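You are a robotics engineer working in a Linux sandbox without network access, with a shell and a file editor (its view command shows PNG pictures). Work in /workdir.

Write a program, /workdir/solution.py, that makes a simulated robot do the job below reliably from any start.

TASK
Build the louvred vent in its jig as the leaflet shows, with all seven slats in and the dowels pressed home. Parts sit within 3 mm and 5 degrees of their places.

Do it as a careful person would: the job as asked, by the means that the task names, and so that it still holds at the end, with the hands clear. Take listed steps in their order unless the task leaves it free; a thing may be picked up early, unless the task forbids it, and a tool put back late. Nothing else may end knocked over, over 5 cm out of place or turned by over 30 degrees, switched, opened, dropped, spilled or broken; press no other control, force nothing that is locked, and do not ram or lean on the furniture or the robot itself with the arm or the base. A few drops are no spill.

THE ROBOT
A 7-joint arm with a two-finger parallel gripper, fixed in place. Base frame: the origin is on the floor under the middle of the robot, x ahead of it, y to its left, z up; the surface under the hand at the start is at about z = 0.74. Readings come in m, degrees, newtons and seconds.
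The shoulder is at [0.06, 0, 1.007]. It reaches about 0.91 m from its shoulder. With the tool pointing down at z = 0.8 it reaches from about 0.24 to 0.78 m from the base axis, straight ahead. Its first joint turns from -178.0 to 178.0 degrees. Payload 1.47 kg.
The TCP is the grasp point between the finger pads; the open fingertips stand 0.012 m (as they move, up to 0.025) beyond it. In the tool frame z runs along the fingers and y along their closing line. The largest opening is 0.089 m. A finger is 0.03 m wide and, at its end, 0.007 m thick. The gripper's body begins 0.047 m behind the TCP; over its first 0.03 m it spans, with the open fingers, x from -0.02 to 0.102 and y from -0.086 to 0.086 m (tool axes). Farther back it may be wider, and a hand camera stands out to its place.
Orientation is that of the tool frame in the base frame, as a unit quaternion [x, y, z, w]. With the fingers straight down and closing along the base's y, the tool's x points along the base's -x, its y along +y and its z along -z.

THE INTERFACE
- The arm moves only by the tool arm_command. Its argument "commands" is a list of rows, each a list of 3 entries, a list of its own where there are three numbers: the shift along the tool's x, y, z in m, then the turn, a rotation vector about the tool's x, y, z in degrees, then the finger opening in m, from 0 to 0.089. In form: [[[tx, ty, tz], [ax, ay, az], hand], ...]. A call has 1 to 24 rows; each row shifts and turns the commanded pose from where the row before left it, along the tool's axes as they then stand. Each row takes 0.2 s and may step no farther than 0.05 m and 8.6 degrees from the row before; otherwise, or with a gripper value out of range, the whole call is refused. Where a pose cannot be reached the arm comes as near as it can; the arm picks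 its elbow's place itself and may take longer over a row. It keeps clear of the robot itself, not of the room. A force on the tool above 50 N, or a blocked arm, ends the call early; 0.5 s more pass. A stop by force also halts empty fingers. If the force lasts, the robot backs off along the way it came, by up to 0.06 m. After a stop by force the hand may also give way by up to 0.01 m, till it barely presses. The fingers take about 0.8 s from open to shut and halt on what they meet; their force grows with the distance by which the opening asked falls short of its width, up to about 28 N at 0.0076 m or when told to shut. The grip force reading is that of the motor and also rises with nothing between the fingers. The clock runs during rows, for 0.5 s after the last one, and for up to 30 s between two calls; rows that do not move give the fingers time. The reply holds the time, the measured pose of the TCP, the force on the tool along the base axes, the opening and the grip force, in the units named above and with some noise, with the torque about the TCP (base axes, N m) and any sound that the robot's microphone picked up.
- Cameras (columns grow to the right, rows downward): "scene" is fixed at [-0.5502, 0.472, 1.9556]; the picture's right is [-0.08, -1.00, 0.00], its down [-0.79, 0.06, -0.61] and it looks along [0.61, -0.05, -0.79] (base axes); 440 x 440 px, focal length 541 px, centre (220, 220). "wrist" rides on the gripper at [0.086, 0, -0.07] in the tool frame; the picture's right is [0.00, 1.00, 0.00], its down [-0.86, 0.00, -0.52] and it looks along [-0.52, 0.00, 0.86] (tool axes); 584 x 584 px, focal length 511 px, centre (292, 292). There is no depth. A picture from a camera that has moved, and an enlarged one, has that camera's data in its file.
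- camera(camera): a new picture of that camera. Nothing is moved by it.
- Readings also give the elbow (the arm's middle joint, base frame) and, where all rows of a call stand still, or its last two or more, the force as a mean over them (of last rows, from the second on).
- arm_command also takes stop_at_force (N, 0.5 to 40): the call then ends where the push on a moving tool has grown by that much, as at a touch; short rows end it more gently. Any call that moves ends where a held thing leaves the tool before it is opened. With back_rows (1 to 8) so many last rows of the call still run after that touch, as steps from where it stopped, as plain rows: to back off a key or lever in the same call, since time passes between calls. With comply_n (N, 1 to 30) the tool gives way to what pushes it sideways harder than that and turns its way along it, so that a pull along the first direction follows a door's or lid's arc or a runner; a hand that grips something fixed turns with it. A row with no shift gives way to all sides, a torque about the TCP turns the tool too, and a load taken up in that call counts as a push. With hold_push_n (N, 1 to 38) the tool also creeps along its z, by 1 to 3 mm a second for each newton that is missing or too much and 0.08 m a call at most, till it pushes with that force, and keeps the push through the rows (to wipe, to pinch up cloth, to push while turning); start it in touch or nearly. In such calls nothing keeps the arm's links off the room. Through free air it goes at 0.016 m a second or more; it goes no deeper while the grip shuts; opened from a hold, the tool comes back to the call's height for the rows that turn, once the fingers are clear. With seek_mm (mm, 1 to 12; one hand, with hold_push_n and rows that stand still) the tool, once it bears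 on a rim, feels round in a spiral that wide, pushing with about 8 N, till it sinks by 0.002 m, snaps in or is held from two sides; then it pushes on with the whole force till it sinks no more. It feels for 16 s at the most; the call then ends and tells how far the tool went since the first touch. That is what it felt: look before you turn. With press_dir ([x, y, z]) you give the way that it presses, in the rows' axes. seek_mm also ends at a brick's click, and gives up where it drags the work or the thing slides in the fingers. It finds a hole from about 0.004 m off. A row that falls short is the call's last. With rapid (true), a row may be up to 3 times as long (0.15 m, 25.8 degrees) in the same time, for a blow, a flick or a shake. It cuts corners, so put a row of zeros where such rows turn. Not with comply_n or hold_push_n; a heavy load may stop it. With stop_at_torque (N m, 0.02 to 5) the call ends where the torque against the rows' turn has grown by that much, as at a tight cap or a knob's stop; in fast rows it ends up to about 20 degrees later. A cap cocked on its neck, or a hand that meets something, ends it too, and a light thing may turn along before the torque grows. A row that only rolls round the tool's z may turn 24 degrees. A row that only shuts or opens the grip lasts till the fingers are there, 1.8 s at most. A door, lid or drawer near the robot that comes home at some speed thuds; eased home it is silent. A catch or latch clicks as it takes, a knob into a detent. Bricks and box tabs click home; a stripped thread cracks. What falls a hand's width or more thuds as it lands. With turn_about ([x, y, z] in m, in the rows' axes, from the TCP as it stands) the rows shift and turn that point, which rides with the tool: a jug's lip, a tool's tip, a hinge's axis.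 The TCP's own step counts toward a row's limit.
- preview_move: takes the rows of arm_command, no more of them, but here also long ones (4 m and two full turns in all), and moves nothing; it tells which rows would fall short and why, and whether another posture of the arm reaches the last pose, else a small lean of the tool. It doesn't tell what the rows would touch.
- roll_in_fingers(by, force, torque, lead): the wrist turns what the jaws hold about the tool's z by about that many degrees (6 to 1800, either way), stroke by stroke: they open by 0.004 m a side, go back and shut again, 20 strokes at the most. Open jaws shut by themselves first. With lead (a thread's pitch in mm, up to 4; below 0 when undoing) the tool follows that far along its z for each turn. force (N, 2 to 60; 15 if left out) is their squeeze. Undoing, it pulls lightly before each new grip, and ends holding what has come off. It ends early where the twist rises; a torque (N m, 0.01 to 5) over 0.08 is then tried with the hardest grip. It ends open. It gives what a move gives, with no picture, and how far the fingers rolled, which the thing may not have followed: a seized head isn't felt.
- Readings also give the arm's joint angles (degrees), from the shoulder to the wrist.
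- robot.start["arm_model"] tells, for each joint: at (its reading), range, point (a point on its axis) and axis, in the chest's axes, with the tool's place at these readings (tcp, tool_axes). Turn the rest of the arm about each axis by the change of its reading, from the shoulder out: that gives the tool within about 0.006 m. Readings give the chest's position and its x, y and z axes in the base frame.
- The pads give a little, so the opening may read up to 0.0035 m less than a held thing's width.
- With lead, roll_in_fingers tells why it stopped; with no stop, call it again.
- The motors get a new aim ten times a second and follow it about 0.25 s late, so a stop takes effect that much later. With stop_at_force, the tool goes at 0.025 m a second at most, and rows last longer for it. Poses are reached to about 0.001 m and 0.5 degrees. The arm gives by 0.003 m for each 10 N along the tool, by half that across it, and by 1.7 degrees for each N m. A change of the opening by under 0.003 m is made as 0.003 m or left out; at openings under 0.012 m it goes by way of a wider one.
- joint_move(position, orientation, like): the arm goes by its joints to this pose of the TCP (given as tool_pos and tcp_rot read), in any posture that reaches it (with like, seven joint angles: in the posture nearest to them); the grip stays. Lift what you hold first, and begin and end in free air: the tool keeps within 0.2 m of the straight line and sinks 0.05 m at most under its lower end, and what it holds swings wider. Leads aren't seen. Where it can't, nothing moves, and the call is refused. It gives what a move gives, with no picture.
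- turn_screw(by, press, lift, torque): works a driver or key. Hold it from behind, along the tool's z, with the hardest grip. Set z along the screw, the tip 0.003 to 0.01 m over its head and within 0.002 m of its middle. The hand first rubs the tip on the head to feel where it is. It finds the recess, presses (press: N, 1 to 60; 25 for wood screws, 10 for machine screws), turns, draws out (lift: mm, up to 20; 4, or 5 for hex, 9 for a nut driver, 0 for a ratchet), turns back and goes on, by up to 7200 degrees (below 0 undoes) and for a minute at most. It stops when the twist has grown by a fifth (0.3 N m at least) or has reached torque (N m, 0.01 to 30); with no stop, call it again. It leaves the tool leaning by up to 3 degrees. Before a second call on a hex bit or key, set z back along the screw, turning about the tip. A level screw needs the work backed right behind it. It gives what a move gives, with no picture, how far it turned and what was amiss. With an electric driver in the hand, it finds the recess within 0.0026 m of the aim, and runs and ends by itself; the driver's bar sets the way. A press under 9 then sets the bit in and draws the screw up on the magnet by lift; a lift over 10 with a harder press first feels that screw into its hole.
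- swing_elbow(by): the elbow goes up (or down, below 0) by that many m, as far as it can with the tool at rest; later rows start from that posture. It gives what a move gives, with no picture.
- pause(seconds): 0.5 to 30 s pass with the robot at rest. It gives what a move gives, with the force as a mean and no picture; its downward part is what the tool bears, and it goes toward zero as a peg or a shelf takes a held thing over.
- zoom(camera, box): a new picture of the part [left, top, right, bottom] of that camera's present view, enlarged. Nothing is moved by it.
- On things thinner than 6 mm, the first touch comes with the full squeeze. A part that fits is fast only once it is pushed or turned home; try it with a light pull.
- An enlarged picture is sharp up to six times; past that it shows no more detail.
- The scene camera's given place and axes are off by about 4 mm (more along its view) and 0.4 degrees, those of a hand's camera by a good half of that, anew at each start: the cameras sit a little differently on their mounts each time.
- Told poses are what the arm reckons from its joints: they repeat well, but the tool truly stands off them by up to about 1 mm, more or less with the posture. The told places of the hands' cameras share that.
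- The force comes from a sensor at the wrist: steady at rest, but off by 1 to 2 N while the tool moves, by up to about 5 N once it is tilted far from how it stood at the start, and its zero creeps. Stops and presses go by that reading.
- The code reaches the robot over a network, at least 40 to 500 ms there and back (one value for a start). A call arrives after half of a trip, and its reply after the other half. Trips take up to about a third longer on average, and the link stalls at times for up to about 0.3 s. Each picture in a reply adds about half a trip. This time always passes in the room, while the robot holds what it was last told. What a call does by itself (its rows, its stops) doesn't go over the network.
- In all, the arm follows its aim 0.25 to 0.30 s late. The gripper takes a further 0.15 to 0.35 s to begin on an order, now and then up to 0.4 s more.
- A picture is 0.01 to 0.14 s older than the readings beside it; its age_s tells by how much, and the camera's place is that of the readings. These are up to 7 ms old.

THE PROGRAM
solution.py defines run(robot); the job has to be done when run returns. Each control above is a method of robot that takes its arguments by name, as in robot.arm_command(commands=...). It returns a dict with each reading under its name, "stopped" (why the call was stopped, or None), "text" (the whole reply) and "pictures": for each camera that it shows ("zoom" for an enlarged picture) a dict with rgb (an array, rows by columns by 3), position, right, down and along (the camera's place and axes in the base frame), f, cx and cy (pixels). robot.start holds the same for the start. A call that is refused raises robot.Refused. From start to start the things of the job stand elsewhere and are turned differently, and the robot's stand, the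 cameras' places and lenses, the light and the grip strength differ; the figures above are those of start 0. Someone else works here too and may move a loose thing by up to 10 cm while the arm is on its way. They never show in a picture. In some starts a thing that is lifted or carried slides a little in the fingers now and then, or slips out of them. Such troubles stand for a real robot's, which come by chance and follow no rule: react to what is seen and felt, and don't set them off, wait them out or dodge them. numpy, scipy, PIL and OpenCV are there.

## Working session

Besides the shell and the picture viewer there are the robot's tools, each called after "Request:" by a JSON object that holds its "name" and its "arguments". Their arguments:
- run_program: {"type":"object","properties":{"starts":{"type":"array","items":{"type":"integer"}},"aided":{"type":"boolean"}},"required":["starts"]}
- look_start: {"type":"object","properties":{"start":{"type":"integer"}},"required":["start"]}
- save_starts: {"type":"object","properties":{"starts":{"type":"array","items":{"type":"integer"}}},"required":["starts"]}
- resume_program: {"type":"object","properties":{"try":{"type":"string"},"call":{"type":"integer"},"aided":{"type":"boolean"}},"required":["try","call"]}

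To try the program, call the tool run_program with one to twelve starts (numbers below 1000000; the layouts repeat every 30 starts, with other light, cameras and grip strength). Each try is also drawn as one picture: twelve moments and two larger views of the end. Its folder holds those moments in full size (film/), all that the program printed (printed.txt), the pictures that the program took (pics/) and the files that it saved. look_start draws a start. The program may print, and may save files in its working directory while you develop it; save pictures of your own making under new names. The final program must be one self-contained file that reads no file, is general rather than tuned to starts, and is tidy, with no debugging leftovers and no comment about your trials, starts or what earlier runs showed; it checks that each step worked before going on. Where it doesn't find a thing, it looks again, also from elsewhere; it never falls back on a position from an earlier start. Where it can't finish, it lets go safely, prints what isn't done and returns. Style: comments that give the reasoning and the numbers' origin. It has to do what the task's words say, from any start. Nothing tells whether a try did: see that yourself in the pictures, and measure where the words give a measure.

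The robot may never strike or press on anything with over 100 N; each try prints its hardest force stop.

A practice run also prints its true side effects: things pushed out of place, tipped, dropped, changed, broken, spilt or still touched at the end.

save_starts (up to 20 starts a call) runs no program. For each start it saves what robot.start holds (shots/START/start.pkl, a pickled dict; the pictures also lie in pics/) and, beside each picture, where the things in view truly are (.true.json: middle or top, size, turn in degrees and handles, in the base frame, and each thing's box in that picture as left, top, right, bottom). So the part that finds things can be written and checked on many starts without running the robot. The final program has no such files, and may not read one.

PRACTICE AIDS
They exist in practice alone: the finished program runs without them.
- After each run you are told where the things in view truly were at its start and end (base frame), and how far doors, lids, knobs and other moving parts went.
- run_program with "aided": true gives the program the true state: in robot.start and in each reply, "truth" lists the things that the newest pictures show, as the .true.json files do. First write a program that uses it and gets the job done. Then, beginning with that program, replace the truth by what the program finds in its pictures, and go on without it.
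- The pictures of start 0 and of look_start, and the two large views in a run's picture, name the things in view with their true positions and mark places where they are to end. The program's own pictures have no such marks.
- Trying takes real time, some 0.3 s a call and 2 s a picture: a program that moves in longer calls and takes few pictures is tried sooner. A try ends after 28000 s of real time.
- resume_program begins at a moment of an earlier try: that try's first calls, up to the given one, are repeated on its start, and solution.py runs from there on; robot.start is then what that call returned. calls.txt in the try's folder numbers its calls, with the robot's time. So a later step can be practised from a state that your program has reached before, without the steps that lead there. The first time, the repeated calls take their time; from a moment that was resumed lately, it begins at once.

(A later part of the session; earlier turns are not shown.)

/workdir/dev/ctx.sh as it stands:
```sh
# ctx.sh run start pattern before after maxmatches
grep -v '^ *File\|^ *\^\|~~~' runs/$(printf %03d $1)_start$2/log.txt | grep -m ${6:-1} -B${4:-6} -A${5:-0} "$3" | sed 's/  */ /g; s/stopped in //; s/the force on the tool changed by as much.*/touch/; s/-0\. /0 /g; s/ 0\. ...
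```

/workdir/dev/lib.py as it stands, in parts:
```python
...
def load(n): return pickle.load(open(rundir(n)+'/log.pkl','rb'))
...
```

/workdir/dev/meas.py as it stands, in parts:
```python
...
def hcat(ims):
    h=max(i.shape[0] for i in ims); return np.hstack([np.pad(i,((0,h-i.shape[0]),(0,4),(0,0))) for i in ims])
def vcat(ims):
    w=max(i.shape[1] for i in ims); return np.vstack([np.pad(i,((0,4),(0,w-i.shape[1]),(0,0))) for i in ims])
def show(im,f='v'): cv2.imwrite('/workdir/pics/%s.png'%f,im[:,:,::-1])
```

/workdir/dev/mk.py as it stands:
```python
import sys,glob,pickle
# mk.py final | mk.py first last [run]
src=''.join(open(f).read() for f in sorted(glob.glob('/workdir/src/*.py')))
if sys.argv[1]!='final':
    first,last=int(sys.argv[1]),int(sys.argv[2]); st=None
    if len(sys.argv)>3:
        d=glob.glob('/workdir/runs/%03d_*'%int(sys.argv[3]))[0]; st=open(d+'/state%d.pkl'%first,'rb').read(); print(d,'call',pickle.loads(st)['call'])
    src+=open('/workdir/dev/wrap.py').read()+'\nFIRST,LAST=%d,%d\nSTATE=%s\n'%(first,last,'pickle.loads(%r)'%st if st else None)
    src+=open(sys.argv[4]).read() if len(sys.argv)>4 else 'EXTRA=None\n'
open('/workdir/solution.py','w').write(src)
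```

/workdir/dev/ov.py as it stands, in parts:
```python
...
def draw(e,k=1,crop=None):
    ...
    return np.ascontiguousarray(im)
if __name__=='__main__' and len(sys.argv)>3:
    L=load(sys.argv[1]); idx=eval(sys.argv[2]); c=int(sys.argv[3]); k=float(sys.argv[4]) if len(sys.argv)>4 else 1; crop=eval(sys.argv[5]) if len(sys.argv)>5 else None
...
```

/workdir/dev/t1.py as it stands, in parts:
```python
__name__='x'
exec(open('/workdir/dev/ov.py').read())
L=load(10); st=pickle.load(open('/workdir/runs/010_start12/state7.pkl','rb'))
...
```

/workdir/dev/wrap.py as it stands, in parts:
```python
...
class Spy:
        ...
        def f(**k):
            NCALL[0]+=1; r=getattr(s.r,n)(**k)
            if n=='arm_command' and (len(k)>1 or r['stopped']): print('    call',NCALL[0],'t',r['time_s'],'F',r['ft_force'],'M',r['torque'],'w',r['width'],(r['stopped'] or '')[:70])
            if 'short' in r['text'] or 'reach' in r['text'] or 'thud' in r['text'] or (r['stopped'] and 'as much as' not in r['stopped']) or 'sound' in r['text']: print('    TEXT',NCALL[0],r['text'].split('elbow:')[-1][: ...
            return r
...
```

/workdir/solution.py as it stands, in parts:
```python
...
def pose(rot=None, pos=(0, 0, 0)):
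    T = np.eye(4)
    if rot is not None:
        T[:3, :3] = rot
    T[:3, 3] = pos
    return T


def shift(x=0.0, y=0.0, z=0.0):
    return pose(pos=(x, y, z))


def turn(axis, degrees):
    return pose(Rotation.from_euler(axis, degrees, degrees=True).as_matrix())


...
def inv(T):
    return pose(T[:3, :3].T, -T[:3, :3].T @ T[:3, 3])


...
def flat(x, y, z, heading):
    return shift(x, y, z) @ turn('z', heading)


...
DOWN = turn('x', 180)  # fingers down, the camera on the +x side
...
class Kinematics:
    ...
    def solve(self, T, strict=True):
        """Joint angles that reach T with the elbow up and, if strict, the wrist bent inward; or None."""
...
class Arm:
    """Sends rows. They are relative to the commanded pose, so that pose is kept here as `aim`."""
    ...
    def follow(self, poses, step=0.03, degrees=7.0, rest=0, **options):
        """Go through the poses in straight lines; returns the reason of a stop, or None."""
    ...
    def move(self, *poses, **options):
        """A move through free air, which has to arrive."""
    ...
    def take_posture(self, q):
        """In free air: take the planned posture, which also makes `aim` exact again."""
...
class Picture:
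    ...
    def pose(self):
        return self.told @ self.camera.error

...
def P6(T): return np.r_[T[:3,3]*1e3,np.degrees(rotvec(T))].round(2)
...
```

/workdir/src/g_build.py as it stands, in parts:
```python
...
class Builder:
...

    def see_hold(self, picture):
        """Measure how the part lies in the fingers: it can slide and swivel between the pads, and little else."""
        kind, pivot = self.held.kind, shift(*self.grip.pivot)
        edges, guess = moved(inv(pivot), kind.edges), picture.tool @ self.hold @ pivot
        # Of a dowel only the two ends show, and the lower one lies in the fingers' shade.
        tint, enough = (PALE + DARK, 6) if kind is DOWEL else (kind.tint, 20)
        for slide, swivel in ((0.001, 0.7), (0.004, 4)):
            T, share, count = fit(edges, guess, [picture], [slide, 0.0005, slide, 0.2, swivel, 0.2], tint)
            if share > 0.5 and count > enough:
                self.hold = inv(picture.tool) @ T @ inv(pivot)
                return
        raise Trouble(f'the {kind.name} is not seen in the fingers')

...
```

View /workdir/start0/pics/000_scene.png

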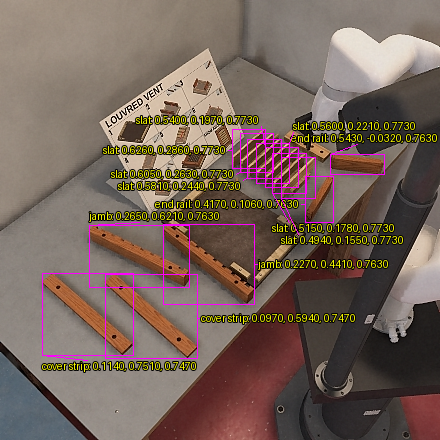

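```bash
cd /workdir && cat > dev/h1.py <<'EOF'
exec(open('/workdir/dev/ov.py').read().split("if __name__")[0])
items=eval(sys.argv[1]); c=int(sys.argv[2]); k=float(sys.argv[3]); run=sys.argv[4] if len(sys.argv)>4 else '17'
ims=[]
for s,i in items:
    L=load('%s:%d'%(run,s)); e=dict(L[i]); e['fits']=[f for f in e['fits'] if f['who']=='see_hold'][:1]
    im=draw(e,k); cv2.putText(im,'%d:%d'%(s,i),(5,20),0,.6,(255,255,0),2); ims.append(im)
while len(ims)%c: ims.append(ims[0]*0)
show(vcat([hcat(ims[i:i+c]) for i in range(0,len(ims),c)]))
EOF
OMP_NUM_THREADS=1 python dev/h1.py '[(0,25),(11,42),(11,52),(13,26),(13,37),(13,49)]' 3 0.9
```

```text
(no output)
```

View /workdir/pics/v.png

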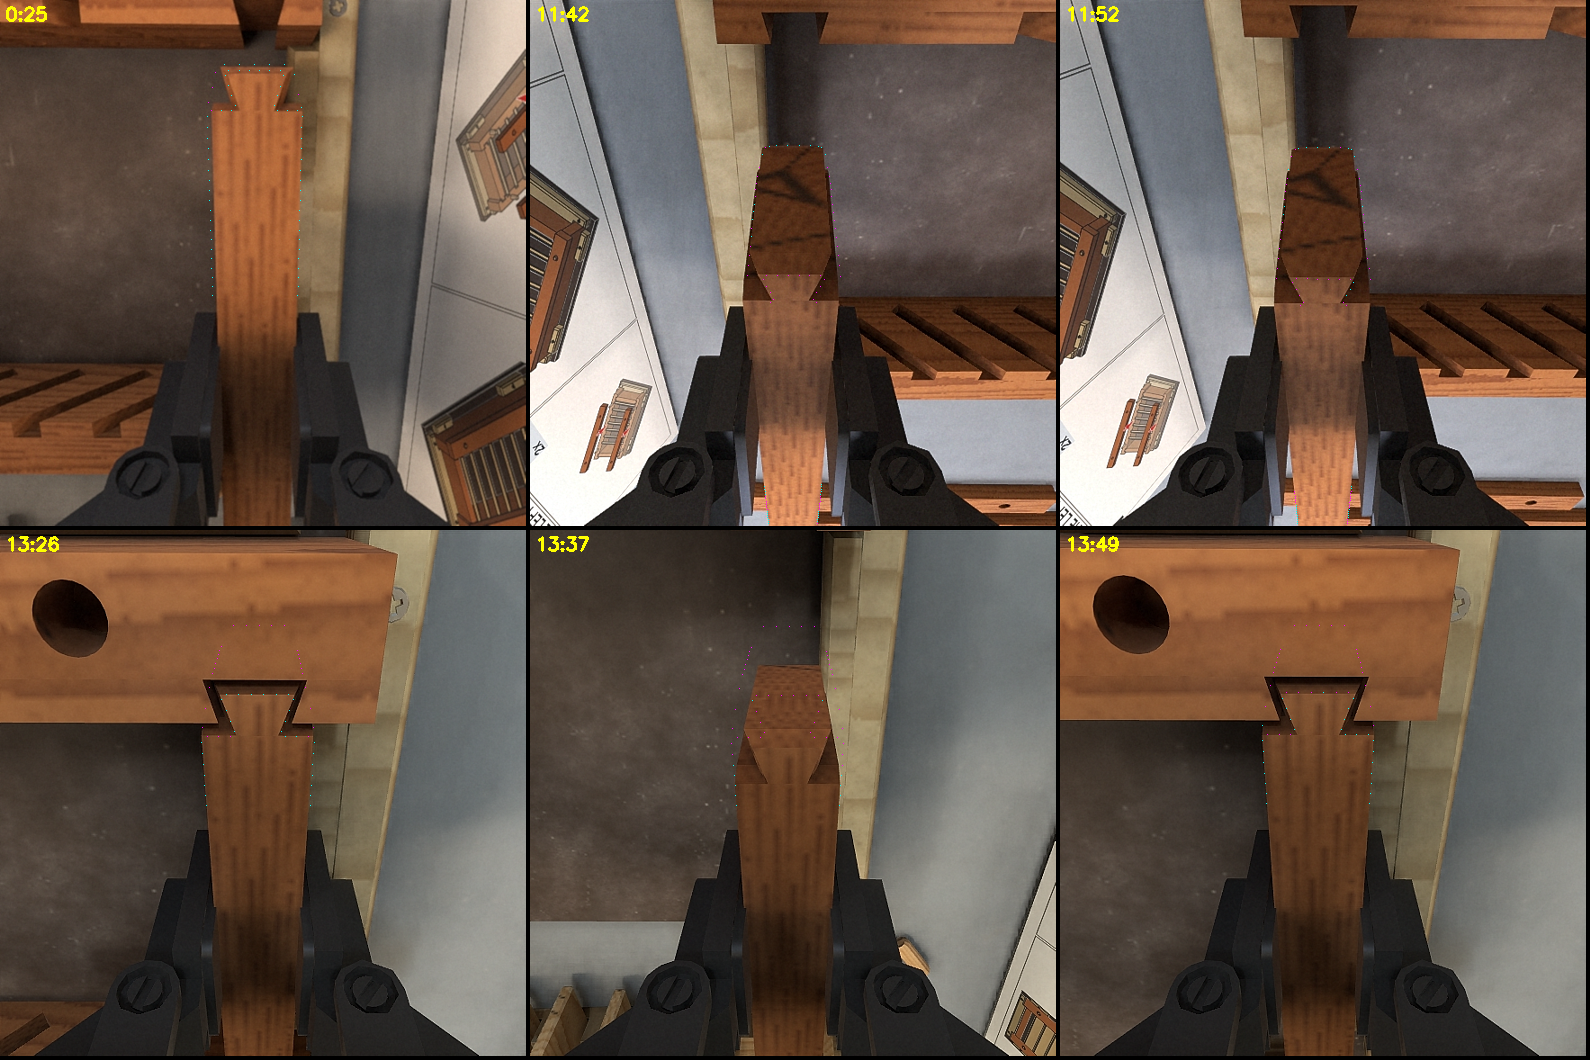

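```bash
cd /workdir && OMP_NUM_THREADS=1 python dev/h1.py '[(4,27),(9,13),(11,22),(15,33),(19,17),(19,26),(4,55),(7,30),(7,71),(8,38),(8,73),(15,77)]' 4 0.7
```

```text
(no output)
```

View /workdir/pics/v.png

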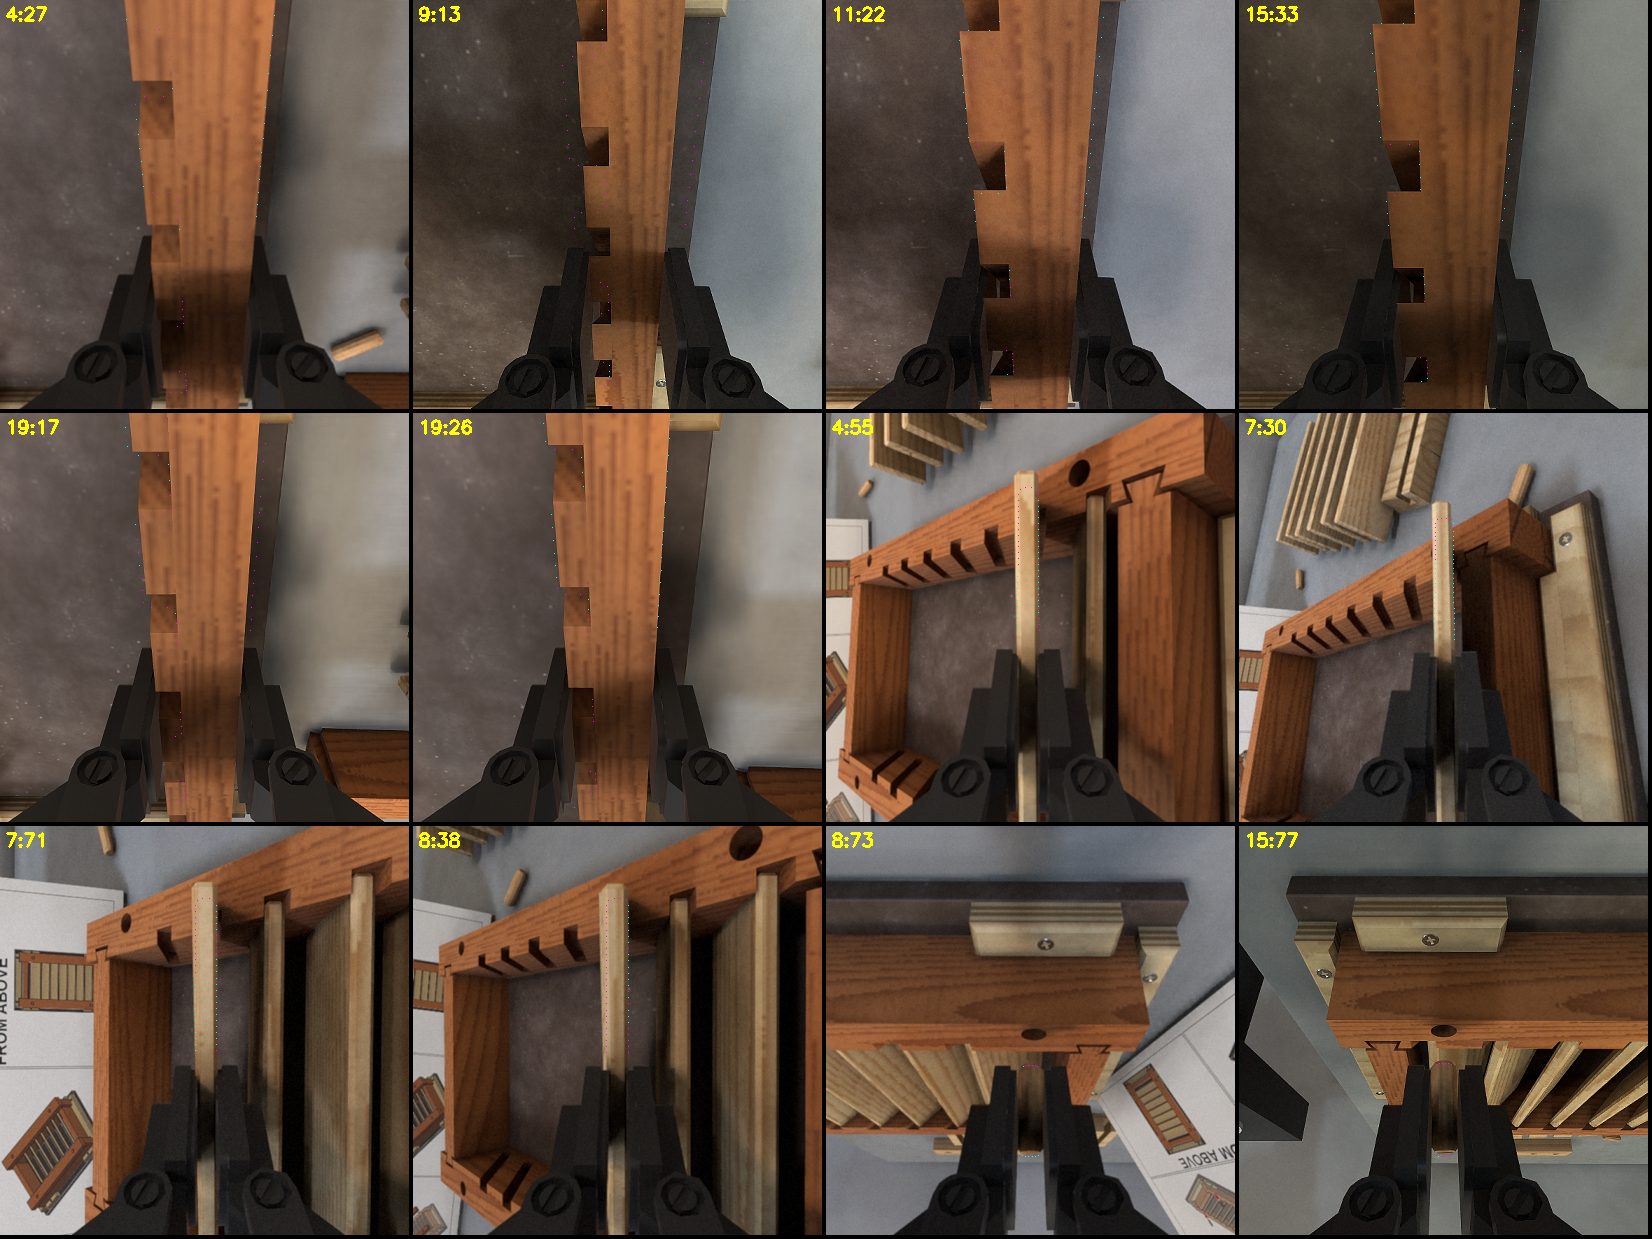

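```bash
cd /workdir && for a in "9 13" "11 22" "15 33" "19 17" "4 27" "4 55" "7 30" "7 71" "8 38" "13 37" "0 25"; do set -- $a; echo "== $1:$2"; W=130 bash dev/ctx.sh 17 $1 "see_hold pic $2 " 2 4 1 | grep -v "^ at"; done
```

```text
== 9:13
 picked left jamb grip [ 0 0 19.94 0 180. 0 ] cost 0.0 w 0.0241
 fit see_hold pic 13 d [0 0 0 0 0 -0.] share 0.00 n 0
 fit see_hold pic 13 d [-0.41 0 -0.61 0 -0.05 0 ] share 0.02 n 1
TROUBLE the left jamb is not seen in the fingers call 40 w 0.0241 [ 216.7 559.1 821.7 -135. ]
 call 45 t 85.8 F [0.2, 0.2, -0.2] M [0.09, -0.09, 0.02] w 0.0241 row 9: touch
== 11:22
 fit see_hold pic 21 d [ 0.07 0.1 -0.12 0 -0.06 -0.02] share 0.58 n 26
 seat error 5.6 1.2 0.3
 fit see_hold pic 22 d [ 0.03 0.06 -0.11 0 -0.06 -0.02] share 0.47 n 21
 fit see_hold pic 22 d [ 0.52 -0.12 -0.86 0 -1.27 0.03] share 0.78 n 36
 call 64 t 136.1 F [0.6, 0.1, 0.8] M [0.02, 0.24, -0.03] w 0.024 
 fit see_hold pic 23 d [ 0.12 -0.01 0.14 0 0.08 0.01] share 0.83 n 38
 seat error -0.9 0.6 0.3
== 15:33
 fit see_hold pic 32 d [ 0.07 0.09 -0.07 0 -0.04 -0.02] share 0.58 n 26
 seat error 6.0 1.0 0.2
 fit see_hold pic 33 d [ 0.04 0.05 -0.05 0 -0.04 -0.01] share 0.50 n 23
 fit see_hold pic 33 d [ 0.56 -0.08 -1.01 0 -1.48 0.02] share 0.80 n 37
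 call 111 t 212.0 F [0.9, 0.1, 0.9] M [-0.07, 0.34, 0.03] w 0.024 
 fit see_hold pic 34 d [ 0.04 0.01 0.03 0 0.01 0 ] share 0.89 n 41
 seat error -0.7 0.7 0.5
== 19:17
 picked right jamb grip [ 0 0. 19.94 180. 0 0. ] cost 0.0 w 0.0239
 fit see_hold pic 17 d [ 0.01 -0.02 -0.02 0 0.01 0 ] share 0.04 n 2
 fit see_hold pic 17 d [-0.57 0.24 -3.11 -0.01 2.6 0.04] share 0.60 n 31
 call 57 t 119.0 F [-1.4, -0.7, 1.8] M [-0.24, 0.28, -0.05] w 0.0239 row 10: touch
 fit see_hold pic 18 d [ 0.05 0.03 -0.12 0 0.05 0 ] share 0.60 n 31
 seat error 9.1 0.9 0.3
== 4:27
 picked right jamb grip [ 0 0. 19.94 180. 0 0. ] cost 0.0 w 0.024
 fit see_hold pic 27 d [ 0 -0.13 0.17 0 -0.08 -0.02] share 0.46 n 22
 fit see_hold pic 27 d [0 -0.12 0.47 0 -0.07 -0.02] share 0.44 n 21
TROUBLE the right jamb is not seen in the fingers call 82 w 0.024 [404.2 301. 821.6 44.9]
 call 87 t 187.3 F [0.6, 0.1, -0.3] M [0.13, -0.01, 0.01] w 0.024 row 21: touch
== 4:55
 call 187 t 411.6 F [0.3, 0.1, 0.9] M [-0.09, 0.0, -0.01] w 0.0072 row 14: touch
 call 188 t 413.3 F [-5.2, -1.9, 6.1] M [-0.31, -0.19, -0.19] w 0.0072 
 fit see_hold pic 55 d [ 0 -0.12 0.01 0 -0.01 -0.02] share 0.38 n 20
 fit see_hold pic 55 d [0 -0.11 0.23 0 -0.21 -0.02] share 0.38 n 20
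TROUBLE the slat is not seen in the fingers call 189 w 0.0072 [263.8 286.1 827.9 -71.7]
Traceback (most recent call last):
== 7:30
 fit see_frame pic 29 d [-0.1 0.23 -0.32 0 0. -0.05] share 0.77 n 218
 call 112 t 244.2 F [-0.9, 6.1, 1.7] M [-1.11, -0.45, -0.32] w 0.0071 
 fit see_hold pic 30 d [ 0 0.12 0 0 0 0.02] share 0.46 n 25
 fit see_hold pic 30 d [ 0.07 0.12 -0.04 0 0.06 0.02] share 0.46 n 25
TROUBLE the slat is not seen in the fingers call 113 w 0.0071 [ 303.6 18.4 832.2 -130.1]
 call 119 t 262.1 F [-1.3, -0.4, -1.2] M [0.22, -0.14, -0.1] w 0.0069 row 17: touch
== 7:71
 call 271 t 612.5 F [-0.3, 3.8, -2.2] M [-0.74, -0.4, -0.36] w 0.0071 row 14: touch
 call 272 t 614.4 F [-3.6, 7.1, 2.4] M [-0.97, -0.4, -0.45] w 0.0071 
 fit see_hold pic 71 d [ 0 -0.05 0.01 0 0 -0.01] share 0.37 n 20
 fit see_hold pic 71 d [-0.03 -0.06 0.18 0 -0.15 -0.01] share 0.37 n 20
TROUBLE the slat is not seen in the fingers call 273 w 0.0071 [ 463.3 15.9 826.7 -112.3]
 call 280 t 632.5 F [-0.4, -0.6, -0.4] M [0.07, -0.08, -0.02] w 0.0069 row 14: touch
== 8:38
 fit see_frame pic 37 d [ 0.46 -0.62 -0.12 0 0. 0.03] share 0.92 n 340
 call 144 t 303.3 F [-4.7, 0.6, 2.5] M [-0.05, -0.34, -0.1] w 0.0071 
 fit see_hold pic 38 d [ 0 -0.04 0.01 0 0 -0.01] share 0.22 n 12
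 fit see_hold pic 38 d [ 0.01 -0.03 0.08 0 -0.13 -0.01] share 0.22 n 12
TROUBLE the slat is not seen in the fingers call 145 w 0.0071 [319.6 342.1 828.9 -67.3]
 call 151 t 317.0 F [1.3, 0.8, 0.5] M [-0.17, 0.01, 0.08] w 0.0071 row 11: touch
== 13:37
 picked end rail grip [ 15. 0 20.12 180. 0 0. ] cost 0.4 w 0.0179
 fit see_hold pic 37 d [0 0.04 -0.01 0 0 0. ] share 0.16 n 9
 fit see_hold pic 37 d [-0.04 0.03 -0.11 0 0.07 0 ] share 0.14 n 8
TROUBLE the end rail is not seen in the fingers call 124 w 0.0179 [445.5 516.5 855.2 135.2]
 call 129 t 261.8 F [-0.2, -0.4, 0.6] M [0.04, -0.04, 0.01] w 0.0179 row 20: touch
== 0:25
 picked end rail grip [ -1.35 0 23.41 178.46 0 23.49] cost 0.0 w 0.0181
 fit see_hold pic 25 d [-0.13 0.16 -0.07 -0.01 0.01 0.02] share 0.48 n 33
 fit see_hold pic 25 d [-0.16 -0.14 -2.55 0.01 1.65 -0.02] share 0.72 n 50
 fit see_frame pic 25 d [-0.28 0.06 -0.09 0 0. 0 ] share 0.79 n 52
 call 93 t 219.6 F [0.7, -0.4, -1.5] M [-0.1, -0.07, 0.0] w 0.0181 row 11: touch
 fit see_hold pic 26 d [0 -0.07 0.09 0 -0.04 -0.01] share 0.51 n 35
```

```bash
cd /workdir && sed -n 100,114p runs/017_start7/calls.txt | cut -c1-260; echo; for s in 1 4 7 8 10 15 19; do echo "== $s"; grep -a "seat error\|STEP\|picked slat\|TROUBLE" runs/017_start$s/log.txt | awk '/STEP/{printf "\n%s %s: ",$2,$3} /seat error/{printf "(%s %s %s) ",$3,$4,$5} /picked slat/{printf "[c%s] ",$(NF-2)} /TROUBLE/{printf "TROUBLE "}' | tr '\n' ';' | cut -c1-900; echo; done
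```

```text
100 215.6 s arm_command
101 217.2 s joint_move
102 217.4 s camera
103 219.8 s arm_command
104 223.5 s arm_command
105 225.3 s arm_command
106 226.8 s arm_command
107 232.5 s arm_command
108 238.2 s arm_command
109 239.2 s arm_command
110 239.5 s camera
111 241.1 s arm_command
112 244.2 s arm_command
113 244.5 s camera
114 244.9 s camera

== 1
;0 left: (0.2 0.5 0.1) ;1 right: (0.3 0.2 0.2) ;2 end: (0.3 0.4 0.2) ;3 end: (0.4 0.9 0.2) ;4 slat: [c0.3] (50.7 1.6 0.4) (50.1 1.5 0.2) (34.6 0.8 0.3) ;5 slat: [c0.3] (30.2 0.8 0.1) ;6 slat: [c0.3] (30.7 0.9 0.3) ;7 slat: [c0.3] (51.0 1.6 0.2) (51.2 1.8 0.1) (29.3 0.8 0.2) ;8 slat: [c0.3] (30.8 0.2 0.2) ;9 slat: [c0.3] (30.3 0.5 0.3) ;10 slat: [c0.3] (31.1 1.1 0.4) ;11 dowel: TROUBLE TROUBLE TROUBLE 

== 4
;0 left: (-0.1 0.5 0.4) ;1 right: TROUBLE TROUBLE (-0.1 0.5 0.2) ;2 end: (1.0 0.7 0.1) ;3 end: (0.6 0.7 0.2) ;4 slat: [c0.8] (38.2 1.1 0.3) ;5 slat: [c0.7] TROUBLE TROUBLE 

== 7
;0 left: (-0.1 0.5 0.5) ;1 right: (0.3 0.7 0.3) ;2 end: (0.7 0.8 0.1) ;3 end: (0.3 0.6 0.2) ;4 slat: [c1.0] TROUBLE [c1.0] (39.9 0.6 0.4) ;5 slat: [c1.0] (31.4 0.3 0.2) ;6 slat: [c0.8] (30.6 0.9 0.1) TROUBLE ;7 slat: [c0.7] (30.5 0.6 0.2) ;8 slat: [c0.7] (31.1 0.5 0.2) ;9 slat: [c0.6] TROUBLE [c0.6] (29.5 0.5 0.1) ;10 slat: [c0.6] (30.4 4.1 1.2) TROUBLE TROUBLE TROUBLE 

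== 8
;0 left: (-0.0 0.1 0.3) ;1 right: (0.3 0.3 0.1) ;2 end: (0.4 0.5 0.2) ;3 end: (0.1 0.6 0.1) ;4 slat: [c0.46] (36.5 0.3 0.1) ;5 slat: [c0.6] (31.8 0.5 0.2) ;6 slat: [c0.6] TROUBLE [c0.6] (30.4 0.8 0.0) ;7 slat: [c0.46] (30.3 0.5 0.2) ;8 slat: [c0.6] (31.4 0.5 0.2) ;9 slat: [c0.6] (31.5 0.5 0.1) ;10 slat: [c0.6] (31.3 0.4 0.2) ;11 dowel: (7.7 0.6 0.2) ;12 dowel: TROUBLE TROUBLE TROUBLE 

== 10
;0 left: (0.7 1.7 0.7) ;1 right: (-0.0 0.2 0.4) ;2 end: (0.3 0.4 0.2) ;3 end: (-0.5 0.9 0.0) ;4 slat: [c1.0] (40.3 3.8 0.5) TROUBLE [c1.0] (44.8 9.9 2.9) TROUBLE [c1.0] (48.2 8.8 2.3) TROUBLE 

== 15
;0 left: (5.7 0.9 0.3) (5.4 0.7 0.3) (5.1 1.1 0.2) (4.9 0.8 0.2) (4.7 0.6 0.5) TROUBLE (6.0 1.0 0.2) (-0.7 0.7 0.5) ;1 right: (-0.2 0.8 0.1) ;2 end: (0.0 0.9 0.2) ;3 end: (0.2 0.2 0.2) ;4 slat: [c0.0] (35.2 0.4 0.2) ;5 slat: [c0.0] (28.7 0.5 0.3) ;6 slat: [c0.0] (29.6 0.4 0.2) ;7 slat: [c0.0] (29.1 0.2 0.2) ;8 slat: [c0.3] (29.5 0.4 0.2) ;9 slat: [c0.3] (29.9 1.1 0.2) ;10 slat: [c0.3] (30.2 0.6 0.4) ;11 dowel: (15.8 0.6 0.2) (15.7 0.9 0.2) (15.9 0.4 0.3) (15.9 0.6 0.3) (15.8 0.3 0.3) TROUBLE (14.9 0.3 0.2) (15.2 0.3 0.1) (15.0 0.3 0.1) (7.9 0.9 0.2) ;12 dowel: (11.6 0.2 0.1) ;13 dowel: TROUBLE TROUBLE TROUBLE 

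== 19
;0 left: (-0.4 0.6 0.5) ;1 right: (9.1 0.9 0.3) (9.1 0.7 0.2) (8.5 1.4 0.3) (8.0 1.6 0.2) (0.9 0.3 0.8) ;2 end: (-0.0 0.5 0.1) ;3 end: (0.1 0.5 0.1) ;4 slat: [c0.3] (36.1 0.1 0.3) ;5 slat: [c0.3] (30.1 0.5 0.1) ;6 slat: [c0.3] (30.6 0.8 0.3) ;7 slat: [c0.3] (30.9 0.9 0.1) ;8 slat: [c0.3] (32.3 1.3 0.2) TROUBLE ;9 slat: [c0.3] (29.9 0.4 0.2) ;10 slat: [c0.3] (30.4 0.2 0.3) ;11 dowel: (7.4 0.6 0.4) ;12 dowel: (12.1 0.5 0.2) ;13 dowel: (14.8 0.2 0.1) (7.3 0.5 0.2) ;14 dowel: TROUBLE TROUBLE TROUBLE 
```

```bash
cd /workdir && grep -a "see_hold\|seat error" runs/017_start1/log.txt | sed -n 13,22p | cut -c1-100; cat > dev/h2.py <<'EOF'
exec(open('/workdir/dev/ov.py').read().split("if __name__")[0])
items=eval(sys.argv[1]); c=int(sys.argv[2]); k=float(sys.argv[3]); crop=eval(sys.argv[4]); run=sys.argv[5] if len(sys.argv)>5 else '17'
ims=[]
for s,i in items:
    L=load('%s:%d'%(run,s)); e=dict(L[i])
    im=draw(e,k,crop); cv2.putText(im,'%d:%d'%(s,i),(5,20),0,.6,(255,255,0),2); ims.append(im)
while len(ims)%c: ims.append(ims[0]*0)
show(vcat([hcat(ims[i:i+c]) for i in range(0,len(ims),c)]))
EOF
OMP_NUM_THREADS=1 python dev/h2.py '[(4,54),(7,29),(7,70),(8,37),(4,55),(7,30),(7,71),(8,38)]' 4 2.2 '(200,40,380,240)'
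```

```text
    fit see_hold pic 29 d [ 0.    0.06  0.03 -0.   -0.02  0.03] share 0.74 n 40
    fit see_hold pic 30 d [-0.    0.04  0.06 -0.   -0.04  0.03] share 0.89 n 48
    seat error 50.7 1.6 0.4
    fit see_hold pic 31 d [-0.    0.    0.02 -0.   -0.02  0.03] share 0.70 n 38
    fit see_hold pic 32 d [-0.   -0.05  0.06  0.   -0.04  0.02] share 0.89 n 48
    seat error 50.1 1.5 0.2
    fit see_hold pic 33 d [ 0.    0.    0.02 -0.   -0.02  0.03] share 0.69 n 37
    fit see_hold pic 34 d [-0.04 -0.08  0.07  0.   -0.04 -0.01] share 0.91 n 49
    seat error 34.6 0.8 0.3
    fit see_hold pic 37 d [ 0.05  0.07  0.08 -0.   -0.04  0.04] share 0.96 n 52
```

View /workdir/pics/v.png

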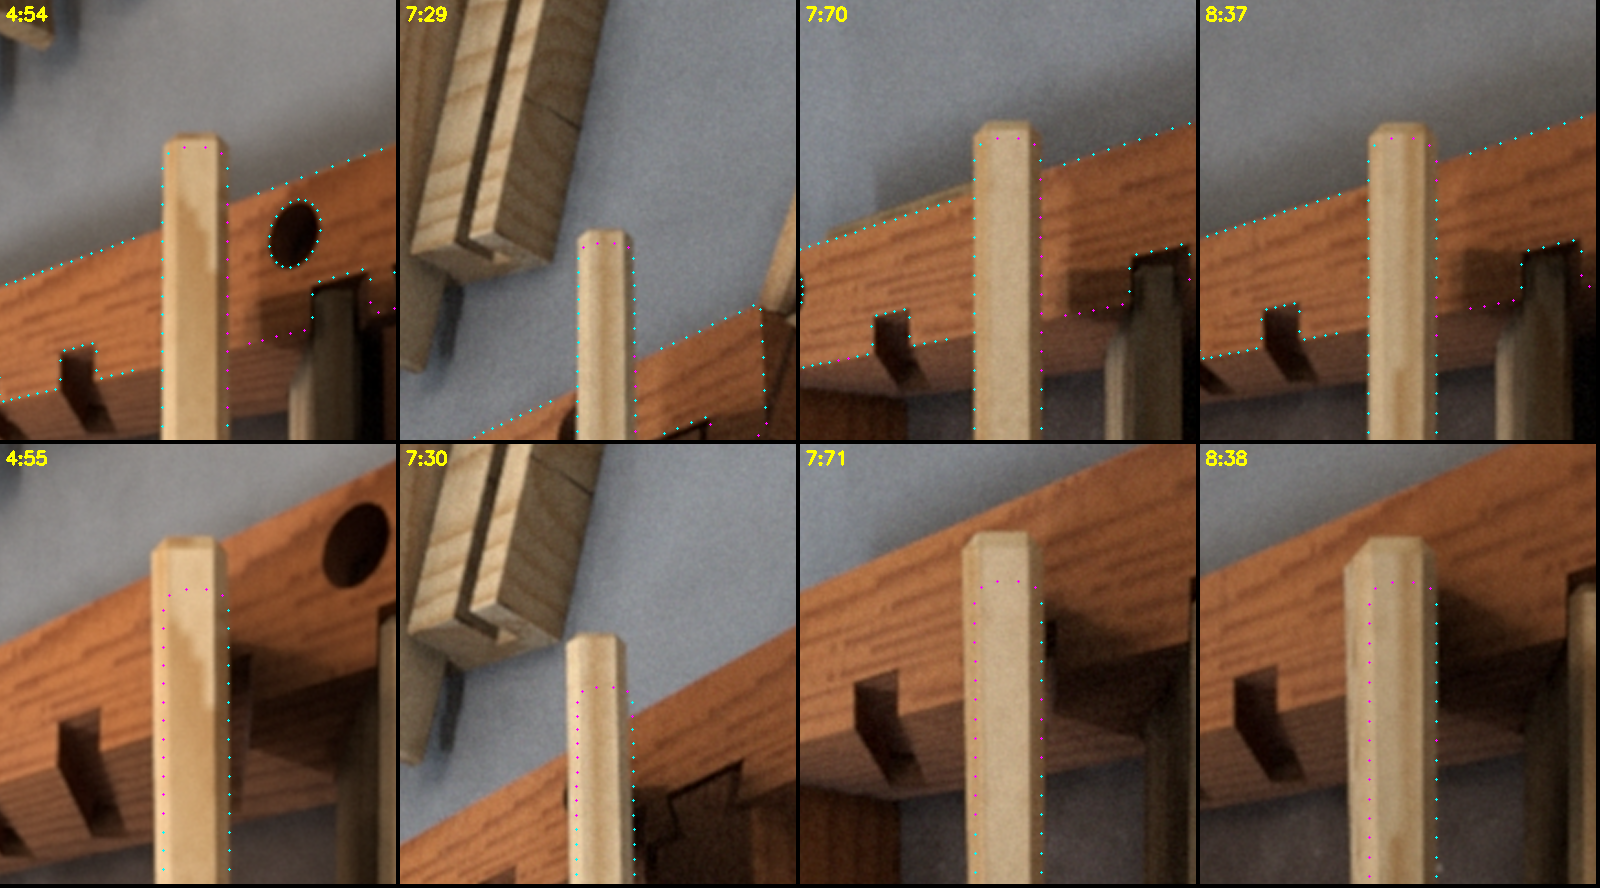

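```bash
cd /workdir && OMP_NUM_THREADS=1 python dev/h2.py '[(4,53),(7,28),(7,69),(8,36)]' 4 1.5 '(160,0,424,584)'; for a in "4 53" "7 28" "7 69" "8 36"; do set -- $a; W=130 bash dev/ctx.sh 17 $1 "pick pic $2 " 0 2 1 | grep -v "^ at"; done
```

```text
 fit pick pic 53 d [ 0.04 -0.31 0 0. 0 0.09] share 0.97 n 140
 call 180 t 394.6 F [0.1, -0.5, -0.2] M [0.09, 0.0, -0.07] w 0.0163 
 picked slat grip [ -3.96 0 37.89 171.67 0 54.13] cost 0.7 w 0.0072
 fit pick pic 28 d [0.06 0.25 0 0. 0 0.19] share 0.95 n 116
 call 104 t 223.5 F [-1.3, -0.5, -1.1] M [0.18, -0.16, -0.11] w 0.0168 
 picked slat grip [ -8.62 0 35.12 163.14 0 76.07] cost 1.0 w 0.0071
 fit pick pic 69 d [0.03 0.16 0 0. 0 0.12] share 0.97 n 147
 call 264 t 593.0 F [-0.1, -0.5, -0.7] M [0.11, -0.04, 0.0] w 0.0168 
 picked slat grip [ -3.1 0 38.37 173.87 0 46.59] cost 0.6 w 0.0069
 fit pick pic 36 d [-0.32 -0.69 0 0. 0 0.05] share 0.97 n 148
 call 137 t 286.5 F [0.6, 0.2, 0.4] M [-0.07, 0.05, 0.04] w 0.0168 
 picked slat grip [ -3.1 0 38.37 173.87 0 46.59] cost 0.6 w 0.0067
```

View /workdir/pics/v.png

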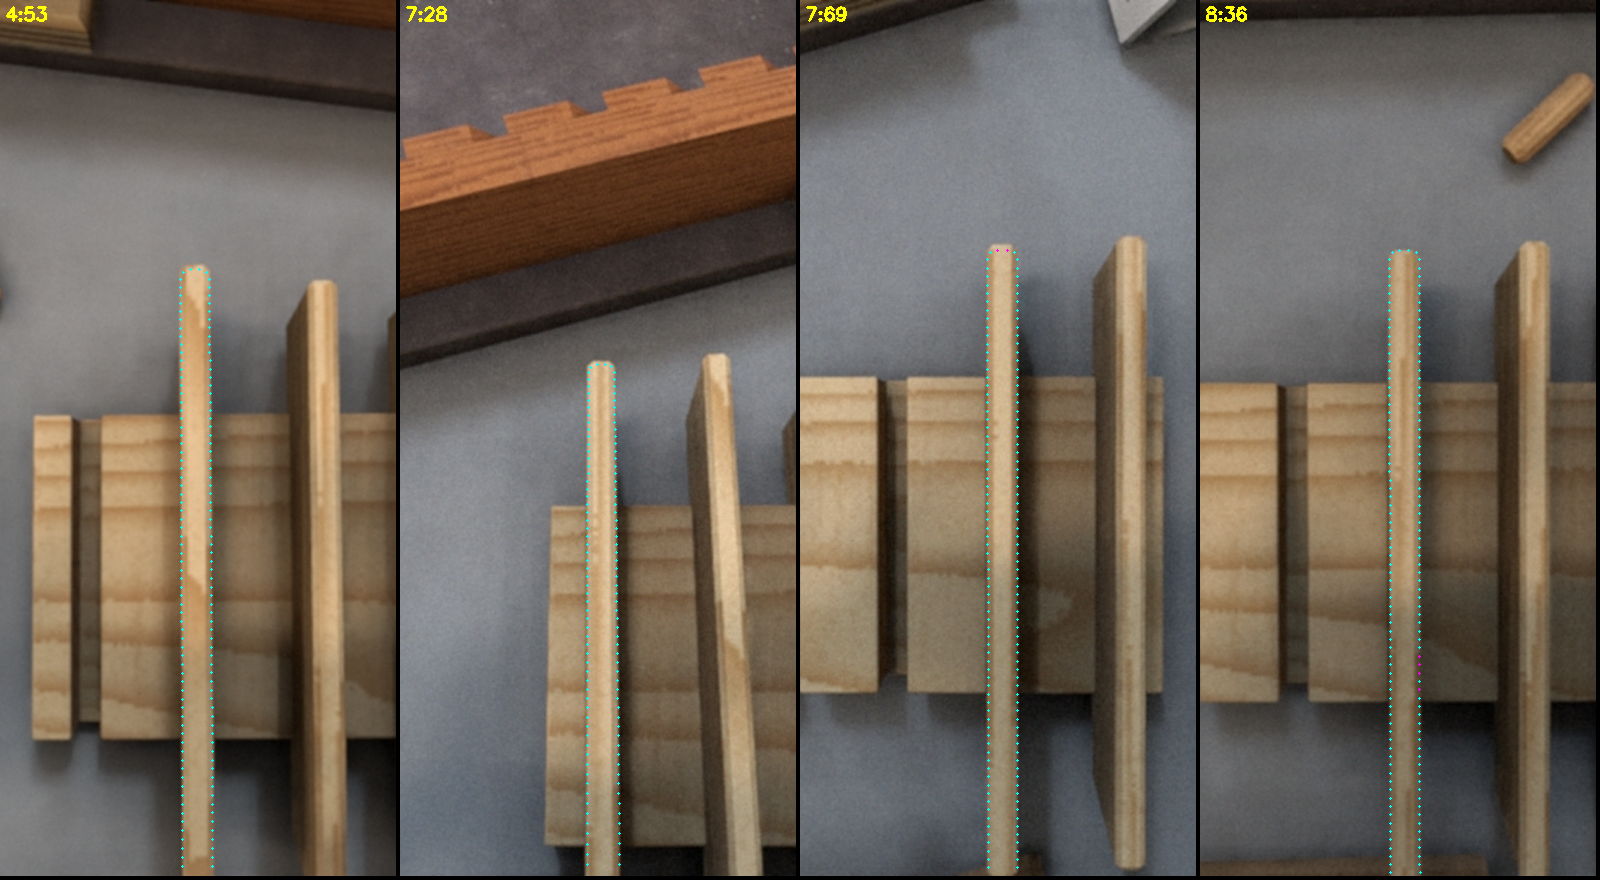

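```bash
cd /workdir && W=150 bash dev/ctx.sh 17 1 "STEP 4" 0 26 1; echo; W=150 bash dev/ctx.sh 17 1 "STEP 11" 0 12 1;  echo; W=150 bash dev/ctx.sh 17 15 "STEP 11" 0 22 1
```

```text
STEP 4 slat 0 call 96 t 182.0 real 200
 at [445.1 253.9 876.7 125.3] q [ 26 6 1 125 18 52 -110] off [-1.24 -0.53 -1.08]
 fit pick pic 28 d [-0.01 -0.53 0 0. 0 -0.06] share 0.94 n 148
 call 101 t 197.6 F [0.3, 0.0, -0.1] M [0.0, 0.04, 0.02] w 0.0168 
 picked slat grip [ -1.24 0 38.48 178.46 0 23.49] cost 0.3 w 0.0066
 at [188.4 345.3 857.2 -55.3] q [ 54 -18 30 161 -78 31 -156] off [ 1.04 -0.96 -1. ]
 fit see_hold pic 29 d [ 0 0.06 0.03 0 -0.02 0.03] share 0.74 n 40
 fit see_frame pic 29 d [-0.72 0.18 -0.18 0 0. -0.05] share 0.92 n 407
 call 108 t 211.5 F [-0.1, -0.4, -0.2] M [-0.02, -0.04, -0.01] w 0.0073 row 10: touch
 call 109 t 212.7 F [-0.1, -0.5, -0.3] M [-0.02, -0.05, -0.04] w 0.0073 row 3: touch
 fit see_hold pic 30 d [0 0.04 0.06 0 -0.04 0.03] share 0.89 n 48
 seat error 50.7 1.6 0.4
 fit see_hold pic 31 d [0 0 0.02 0 -0.02 0.03] share 0.70 n 38
 fit see_frame pic 31 d [-0.67 0.19 0.26 0 0. -0.05] share 0.91 n 400
 call 114 t 218.4 F [-0.2, -0.5, -0.2] M [-0.02, -0.04, -0.01] w 0.0073 row 10: touch
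 call 115 t 219.6 F [0.2, -0.3, -0.5] M [-0.03, -0.04, -0.03] w 0.0073 row 3: touch
 fit see_hold pic 32 d [0 -0.05 0.06 0 -0.04 0.02] share 0.89 n 48
 seat error 50.1 1.5 0.2
 fit see_hold pic 33 d [ 0 0. 0.02 0 -0.02 0.03] share 0.69 n 37
 fit see_frame pic 33 d [-0.65 -0.04 0.05 0 0. -0.05] share 0.91 n 402
 call 120 t 225.9 F [-0.2, -1.0, -0.6] M [-0.03, -0.01, 0.07] w 0.0066 
 fit see_hold pic 34 d [-0.04 -0.08 0.07 0 -0.04 -0.01] share 0.91 n 49
 seat error 34.6 0.8 0.3
 inserted, left 34.6
 at [267.4 510.7 972.9 135.1] q [ 67 14 -1 100 7 65 -72] off [ 0.08 -0.16 0.22]
 fit look_into_jig pic 35 d [ 0.57 0.86 0 0. 0 -0.15] share 0.65 n 178
 fit look_into_jig pic 35 d [ 0.36 0.33 0 0. 0 -0.04] share 0.92 n 209

STEP 11 dowel (1, -1) call 242 t 466.4 real 550
 at [445. 394.1 833.3 87.4] q [ 42 19 -8 128 99 44 -138] off [ 0.7 -1.34 -1.04]
 fit pick pic 64 d [-0.38 -0.19 0 0. 0 1.15] share 0.96 n 76
 call 246 t 476.1 F [0.0, -0.2, -0.3] M [0.04, 0.0, 0.02] w 0.0203 
 call 247 t 478.3 F [-0.5, -0.4, 2.2] M [0.03, -0.02, 0.03] w 0.0199 
TROUBLE the fingers met something beside the dowel call 248 w 0.0203 [444.6 393.8 799.7 88.5]
 at [ 537.5 125.9 1086.4 14.8] q [ 14 -19 0 129 0 40 0] off [ 0.43 -1.06 -1.43]
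 at [ 716. 297.2 1086.4 24.4] q [21 26 5 75 -3 48 2] off [-0.08 -1.87 -0.57]
 at [ 525.7 483.3 1086.4 46.1] q [44 15 2 90 -1 44 1] off [-0.14 0.06 0.21]
 at [ 349.5 305.9 1086.4 46.6] q [ 46 -34 1 140 1 43 0] off [-0.56 0.37 -0.16]
 at [ 168.7 494.1 1086.4 77.6] q [ 78 -17 -1 127 0 39 0] off [ 0.15 -0.04 0.16]
 at [ 338.8 673.2 1086.4 67.5] q [70 28 -3 72 2 49 -1] off [-0.44 0.14 0.38]
 at [ 144.5 807.7 1081.5 84. ] q [83 45 2 52 -3 42 2] off [-0.65 -0.54 0.32]

STEP 11 dowel (1, -1) call 292 t 572.5 real 687
 at [345.9 112.7 832. 132.6] q [ -4 18 -2 130 36 86 -160] off [ 1.1 -0.29 -1.38]
 fit pick pic 76 d [ 0.17 -0.12 0 0. 0 0.89] share 0.97 n 78
 call 296 t 582.8 F [0.6, -0.7, -0.3] M [0.12, 0.09, -0.02] w 0.02 
 call 297 t 585.2 F [0.7, -0.8, 0.2] M [0.13, 0.1, -0.02] w 0.02 row 8: touch
 picked dowel grip [-20.48 0 22.06 155.88 0 90. ] cost 0.0 w 0.0099
 at [396.3 367.4 850.6 89.9] q [ 56 32 0 92 -16 81 -29] off [ 0.02 -0.17 -0.14]
 fit see_hold pic 77 d [ 0.01 0 0. 0 0 0 ] share 0.00 n 0
 fit see_hold pic 77 d [ 1.68 0 -0.68 0 0.41 0 ] share 1.00 n 12
 fit see_frame pic 77 d [-0.05 0.26 -0.33 0 0. -0.01] share 0.92 n 199
 call 306 t 600.1 F [-0.1, -0.3, 0.0] M [-0.02, -0.01, 0.02] w 0.0099 row 8: touch
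 seat error 15.8 0.6 0.2
 fit see_hold pic 79 d [ 0.04 0 -0.08 0 0.02 0 ] share 1.00 n 12
 fit see_frame pic 79 d [-0.03 0.26 -0.25 0 0. -0.02] share 0.91 n 196
 call 311 t 605.5 F [0.1, -0.4, -0.3] M [-0.02, 0.02, -0.01] w 0.0099 row 7: touch
 seat error 15.7 0.9 0.2
 fit see_hold pic 81 d [ 0.06 0 -0.08 0 0.02 0 ] share 1.00 n 12
 fit see_frame pic 81 d [-0.04 0.23 -0.34 0 0. -0.01] share 0.90 n 194
 call 316 t 610.9 F [0.1, -0.3, 0.0] M [-0.05, 0.03, 0.0] w 0.0099 row 7: touch
 seat error 15.9 0.4 0.3
 fit see_hold pic 83 d [ 0.02 0.01 -0.06 0 0.01 0 ] share 1.00 n 12
 fit see_frame pic 83 d [-0.3 0.24 -0.39 0 0. -0.01] share 0.91 n 197
 call 321 t 616.3 F [0.3, -0.1, -0.3] M [0.0, 0.01, 0.01] w 0.0099 row 7: touch
```

```bash
cd /workdir && cat > dev/x2.py <<'EOF'
def run(robot):
    arm=Arm(robot); K=arm.kinematics
    off=lambda r:P6(inv(arm.aim)@pose(Rotation.from_quat(r['tcp_rot']).as_matrix(), r['tool_pos']))
    pr=builtins.print
    base=flat(0.40,0.1,1.06,10)@DOWN
    arm.move(base); arm.take_posture(K.solve(base))
    pr('joint_move',off(arm.reply))
    for T in (flat(0.35,-0.2,1.05,-30)@DOWN@turn('y',30), flat(0.45,0.15,1.06,80)@DOWN@turn('x',30)):
        arm.follow([T],step=0.045,degrees=8.4,rest=1); pr('long',off(arm.reply))
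        pr('  pause',off(robot.pause(seconds=0.5)),off(robot.pause(seconds=2)))
        for i in range(3):
            arm.follow([arm.aim]); pr('  still',off(arm.reply))
        for d in ((0,0,.01),(0,0,.01),(.001,0,0),(.001,0,0),(-.001,0,0),(0,.0005,0),(0,-.0005,0),(0,0,-.02),(0,0,.02)):
            arm.follow([arm.aim@shift(*d)],step=0.003); pr('  ',np.array(d)*1e3,off(arm.reply))
        arm.follow([arm.aim@shift(z=-.01)],step=0.003,stop_at_force=5); pr('  guarded',off(arm.reply))
        arm.follow([arm.aim@shift(z=.01)],step=0.0015,stop_at_force=5,rest=3); pr('  guarded rest',off(arm.reply))
        pr(arm.reply['text'][-500:])
EOF
python dev/mk.py 0 0 && cat dev/x2.py >> solution.py
```

```text
(no output)
```

Request:
{"name": "run_program", "arguments": {"starts": [12]}}

```text
start 12: the program crashed; ended at 4 s after 1 calls; force stops 0; side effects: none; picture: runs/018_start12/film.png
truly, at the start (base frame, m): jamb middle [0.407, 0.156, 0.763], turned 177.0 degrees; end rail middle [0.305, -0.228, 0.763], turned 8.0 degrees; cover strip middle [0.564, 0.335, 0.747], turned 179.0 degrees; jamb middle [0.453, 0.256, 0.763], turned -178.0 degrees; end rail middle [0.354, -0.194, 0.763], turned -1.0 degrees; cover strip middle [0.576, 0.44, 0.747], turned -4.0 degrees; slat middle [0.603, -0.215, 0.773], turned -87.0 degrees; slat middle [0.572, -0.219, 0.773], turned -87.0 degrees; slat middle [0.541, -0.216, 0.773], turned -87.0 degrees; slat middle [0.51, -0.22, 0.773], turned -87.0 degrees; slat middle [0.48, -0.223, 0.773], turned -87.0 degrees; slat middle [0.448, -0.221, 0.773], turned -87.0 degrees; slat middle [0.418, -0.224, 0.773], turned -87.0 degrees; dowel middle [0.363, -0.416, 0.745], turned -141.0 degrees; dowel middle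 [0.26, -0.259, 0.745], turned 166.0 degrees; dowel middle [0.581, -0.421, 0.745], turned 13.0 degrees
truly, at the end (base frame, m): jamb middle [0.407, 0.156, 0.763], turned 177.0 degrees; end rail middle [0.305, -0.228, 0.763], turned 8.0 degrees; cover strip middle [0.564, 0.335, 0.747], turned 179.0 degrees; jamb middle [0.453, 0.256, 0.763], turned -178.0 degrees; end rail middle [0.354, -0.194, 0.763], turned -1.0 degrees; cover strip middle [0.576, 0.44, 0.747], turned -4.0 degrees; slat middle [0.541, -0.216, 0.773], turned -87.0 degrees; slat middle [0.51, -0.22, 0.773], turned -87.0 degrees; slat middle [0.48, -0.223, 0.773], turned -87.0 degrees; slat middle [0.448, -0.221, 0.773], turned -87.0 degrees; slat middle [0.418, -0.224, 0.773], turned -87.0 degrees; dowel middle [0.363, -0.416, 0.745], turned -141.0 degrees; dowel middle [0.26, -0.259, 0.745], turned 166.0 degrees; dowel middle [0.316, -0.336, 0.745], turned 75.0 degrees; slat block middle [0.51, -0.22, 0.752], turned -87.0 degrees
Traceback (most recent call last):
  File "solution.py", line 1607, in run
    arm.move(base); arm.take_posture(K.solve(base))
    ~~~~~~~~^^^^^^
  File "solution.py", line 325, in move
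    stopped = self.follow(poses, **options)
  File "solution.py", line 308, in follow
    raise Trouble('a pose is out of reach')
<run_path>.Trouble: a pose is out of reach
```

```bash
cd /workdir && sed -i 's/arm=Arm(robot); K=arm.kinematics/b=Builder(robot); arm=b.arm; K=arm.kinematics/; s/arm.move(base); arm.take_posture(K.solve(base))/b.travel(base,0.28)/' dev/x2.py && python dev/mk.py 0 0 && cat dev/x2.py >> solution.py
```

```text
(no output)
```

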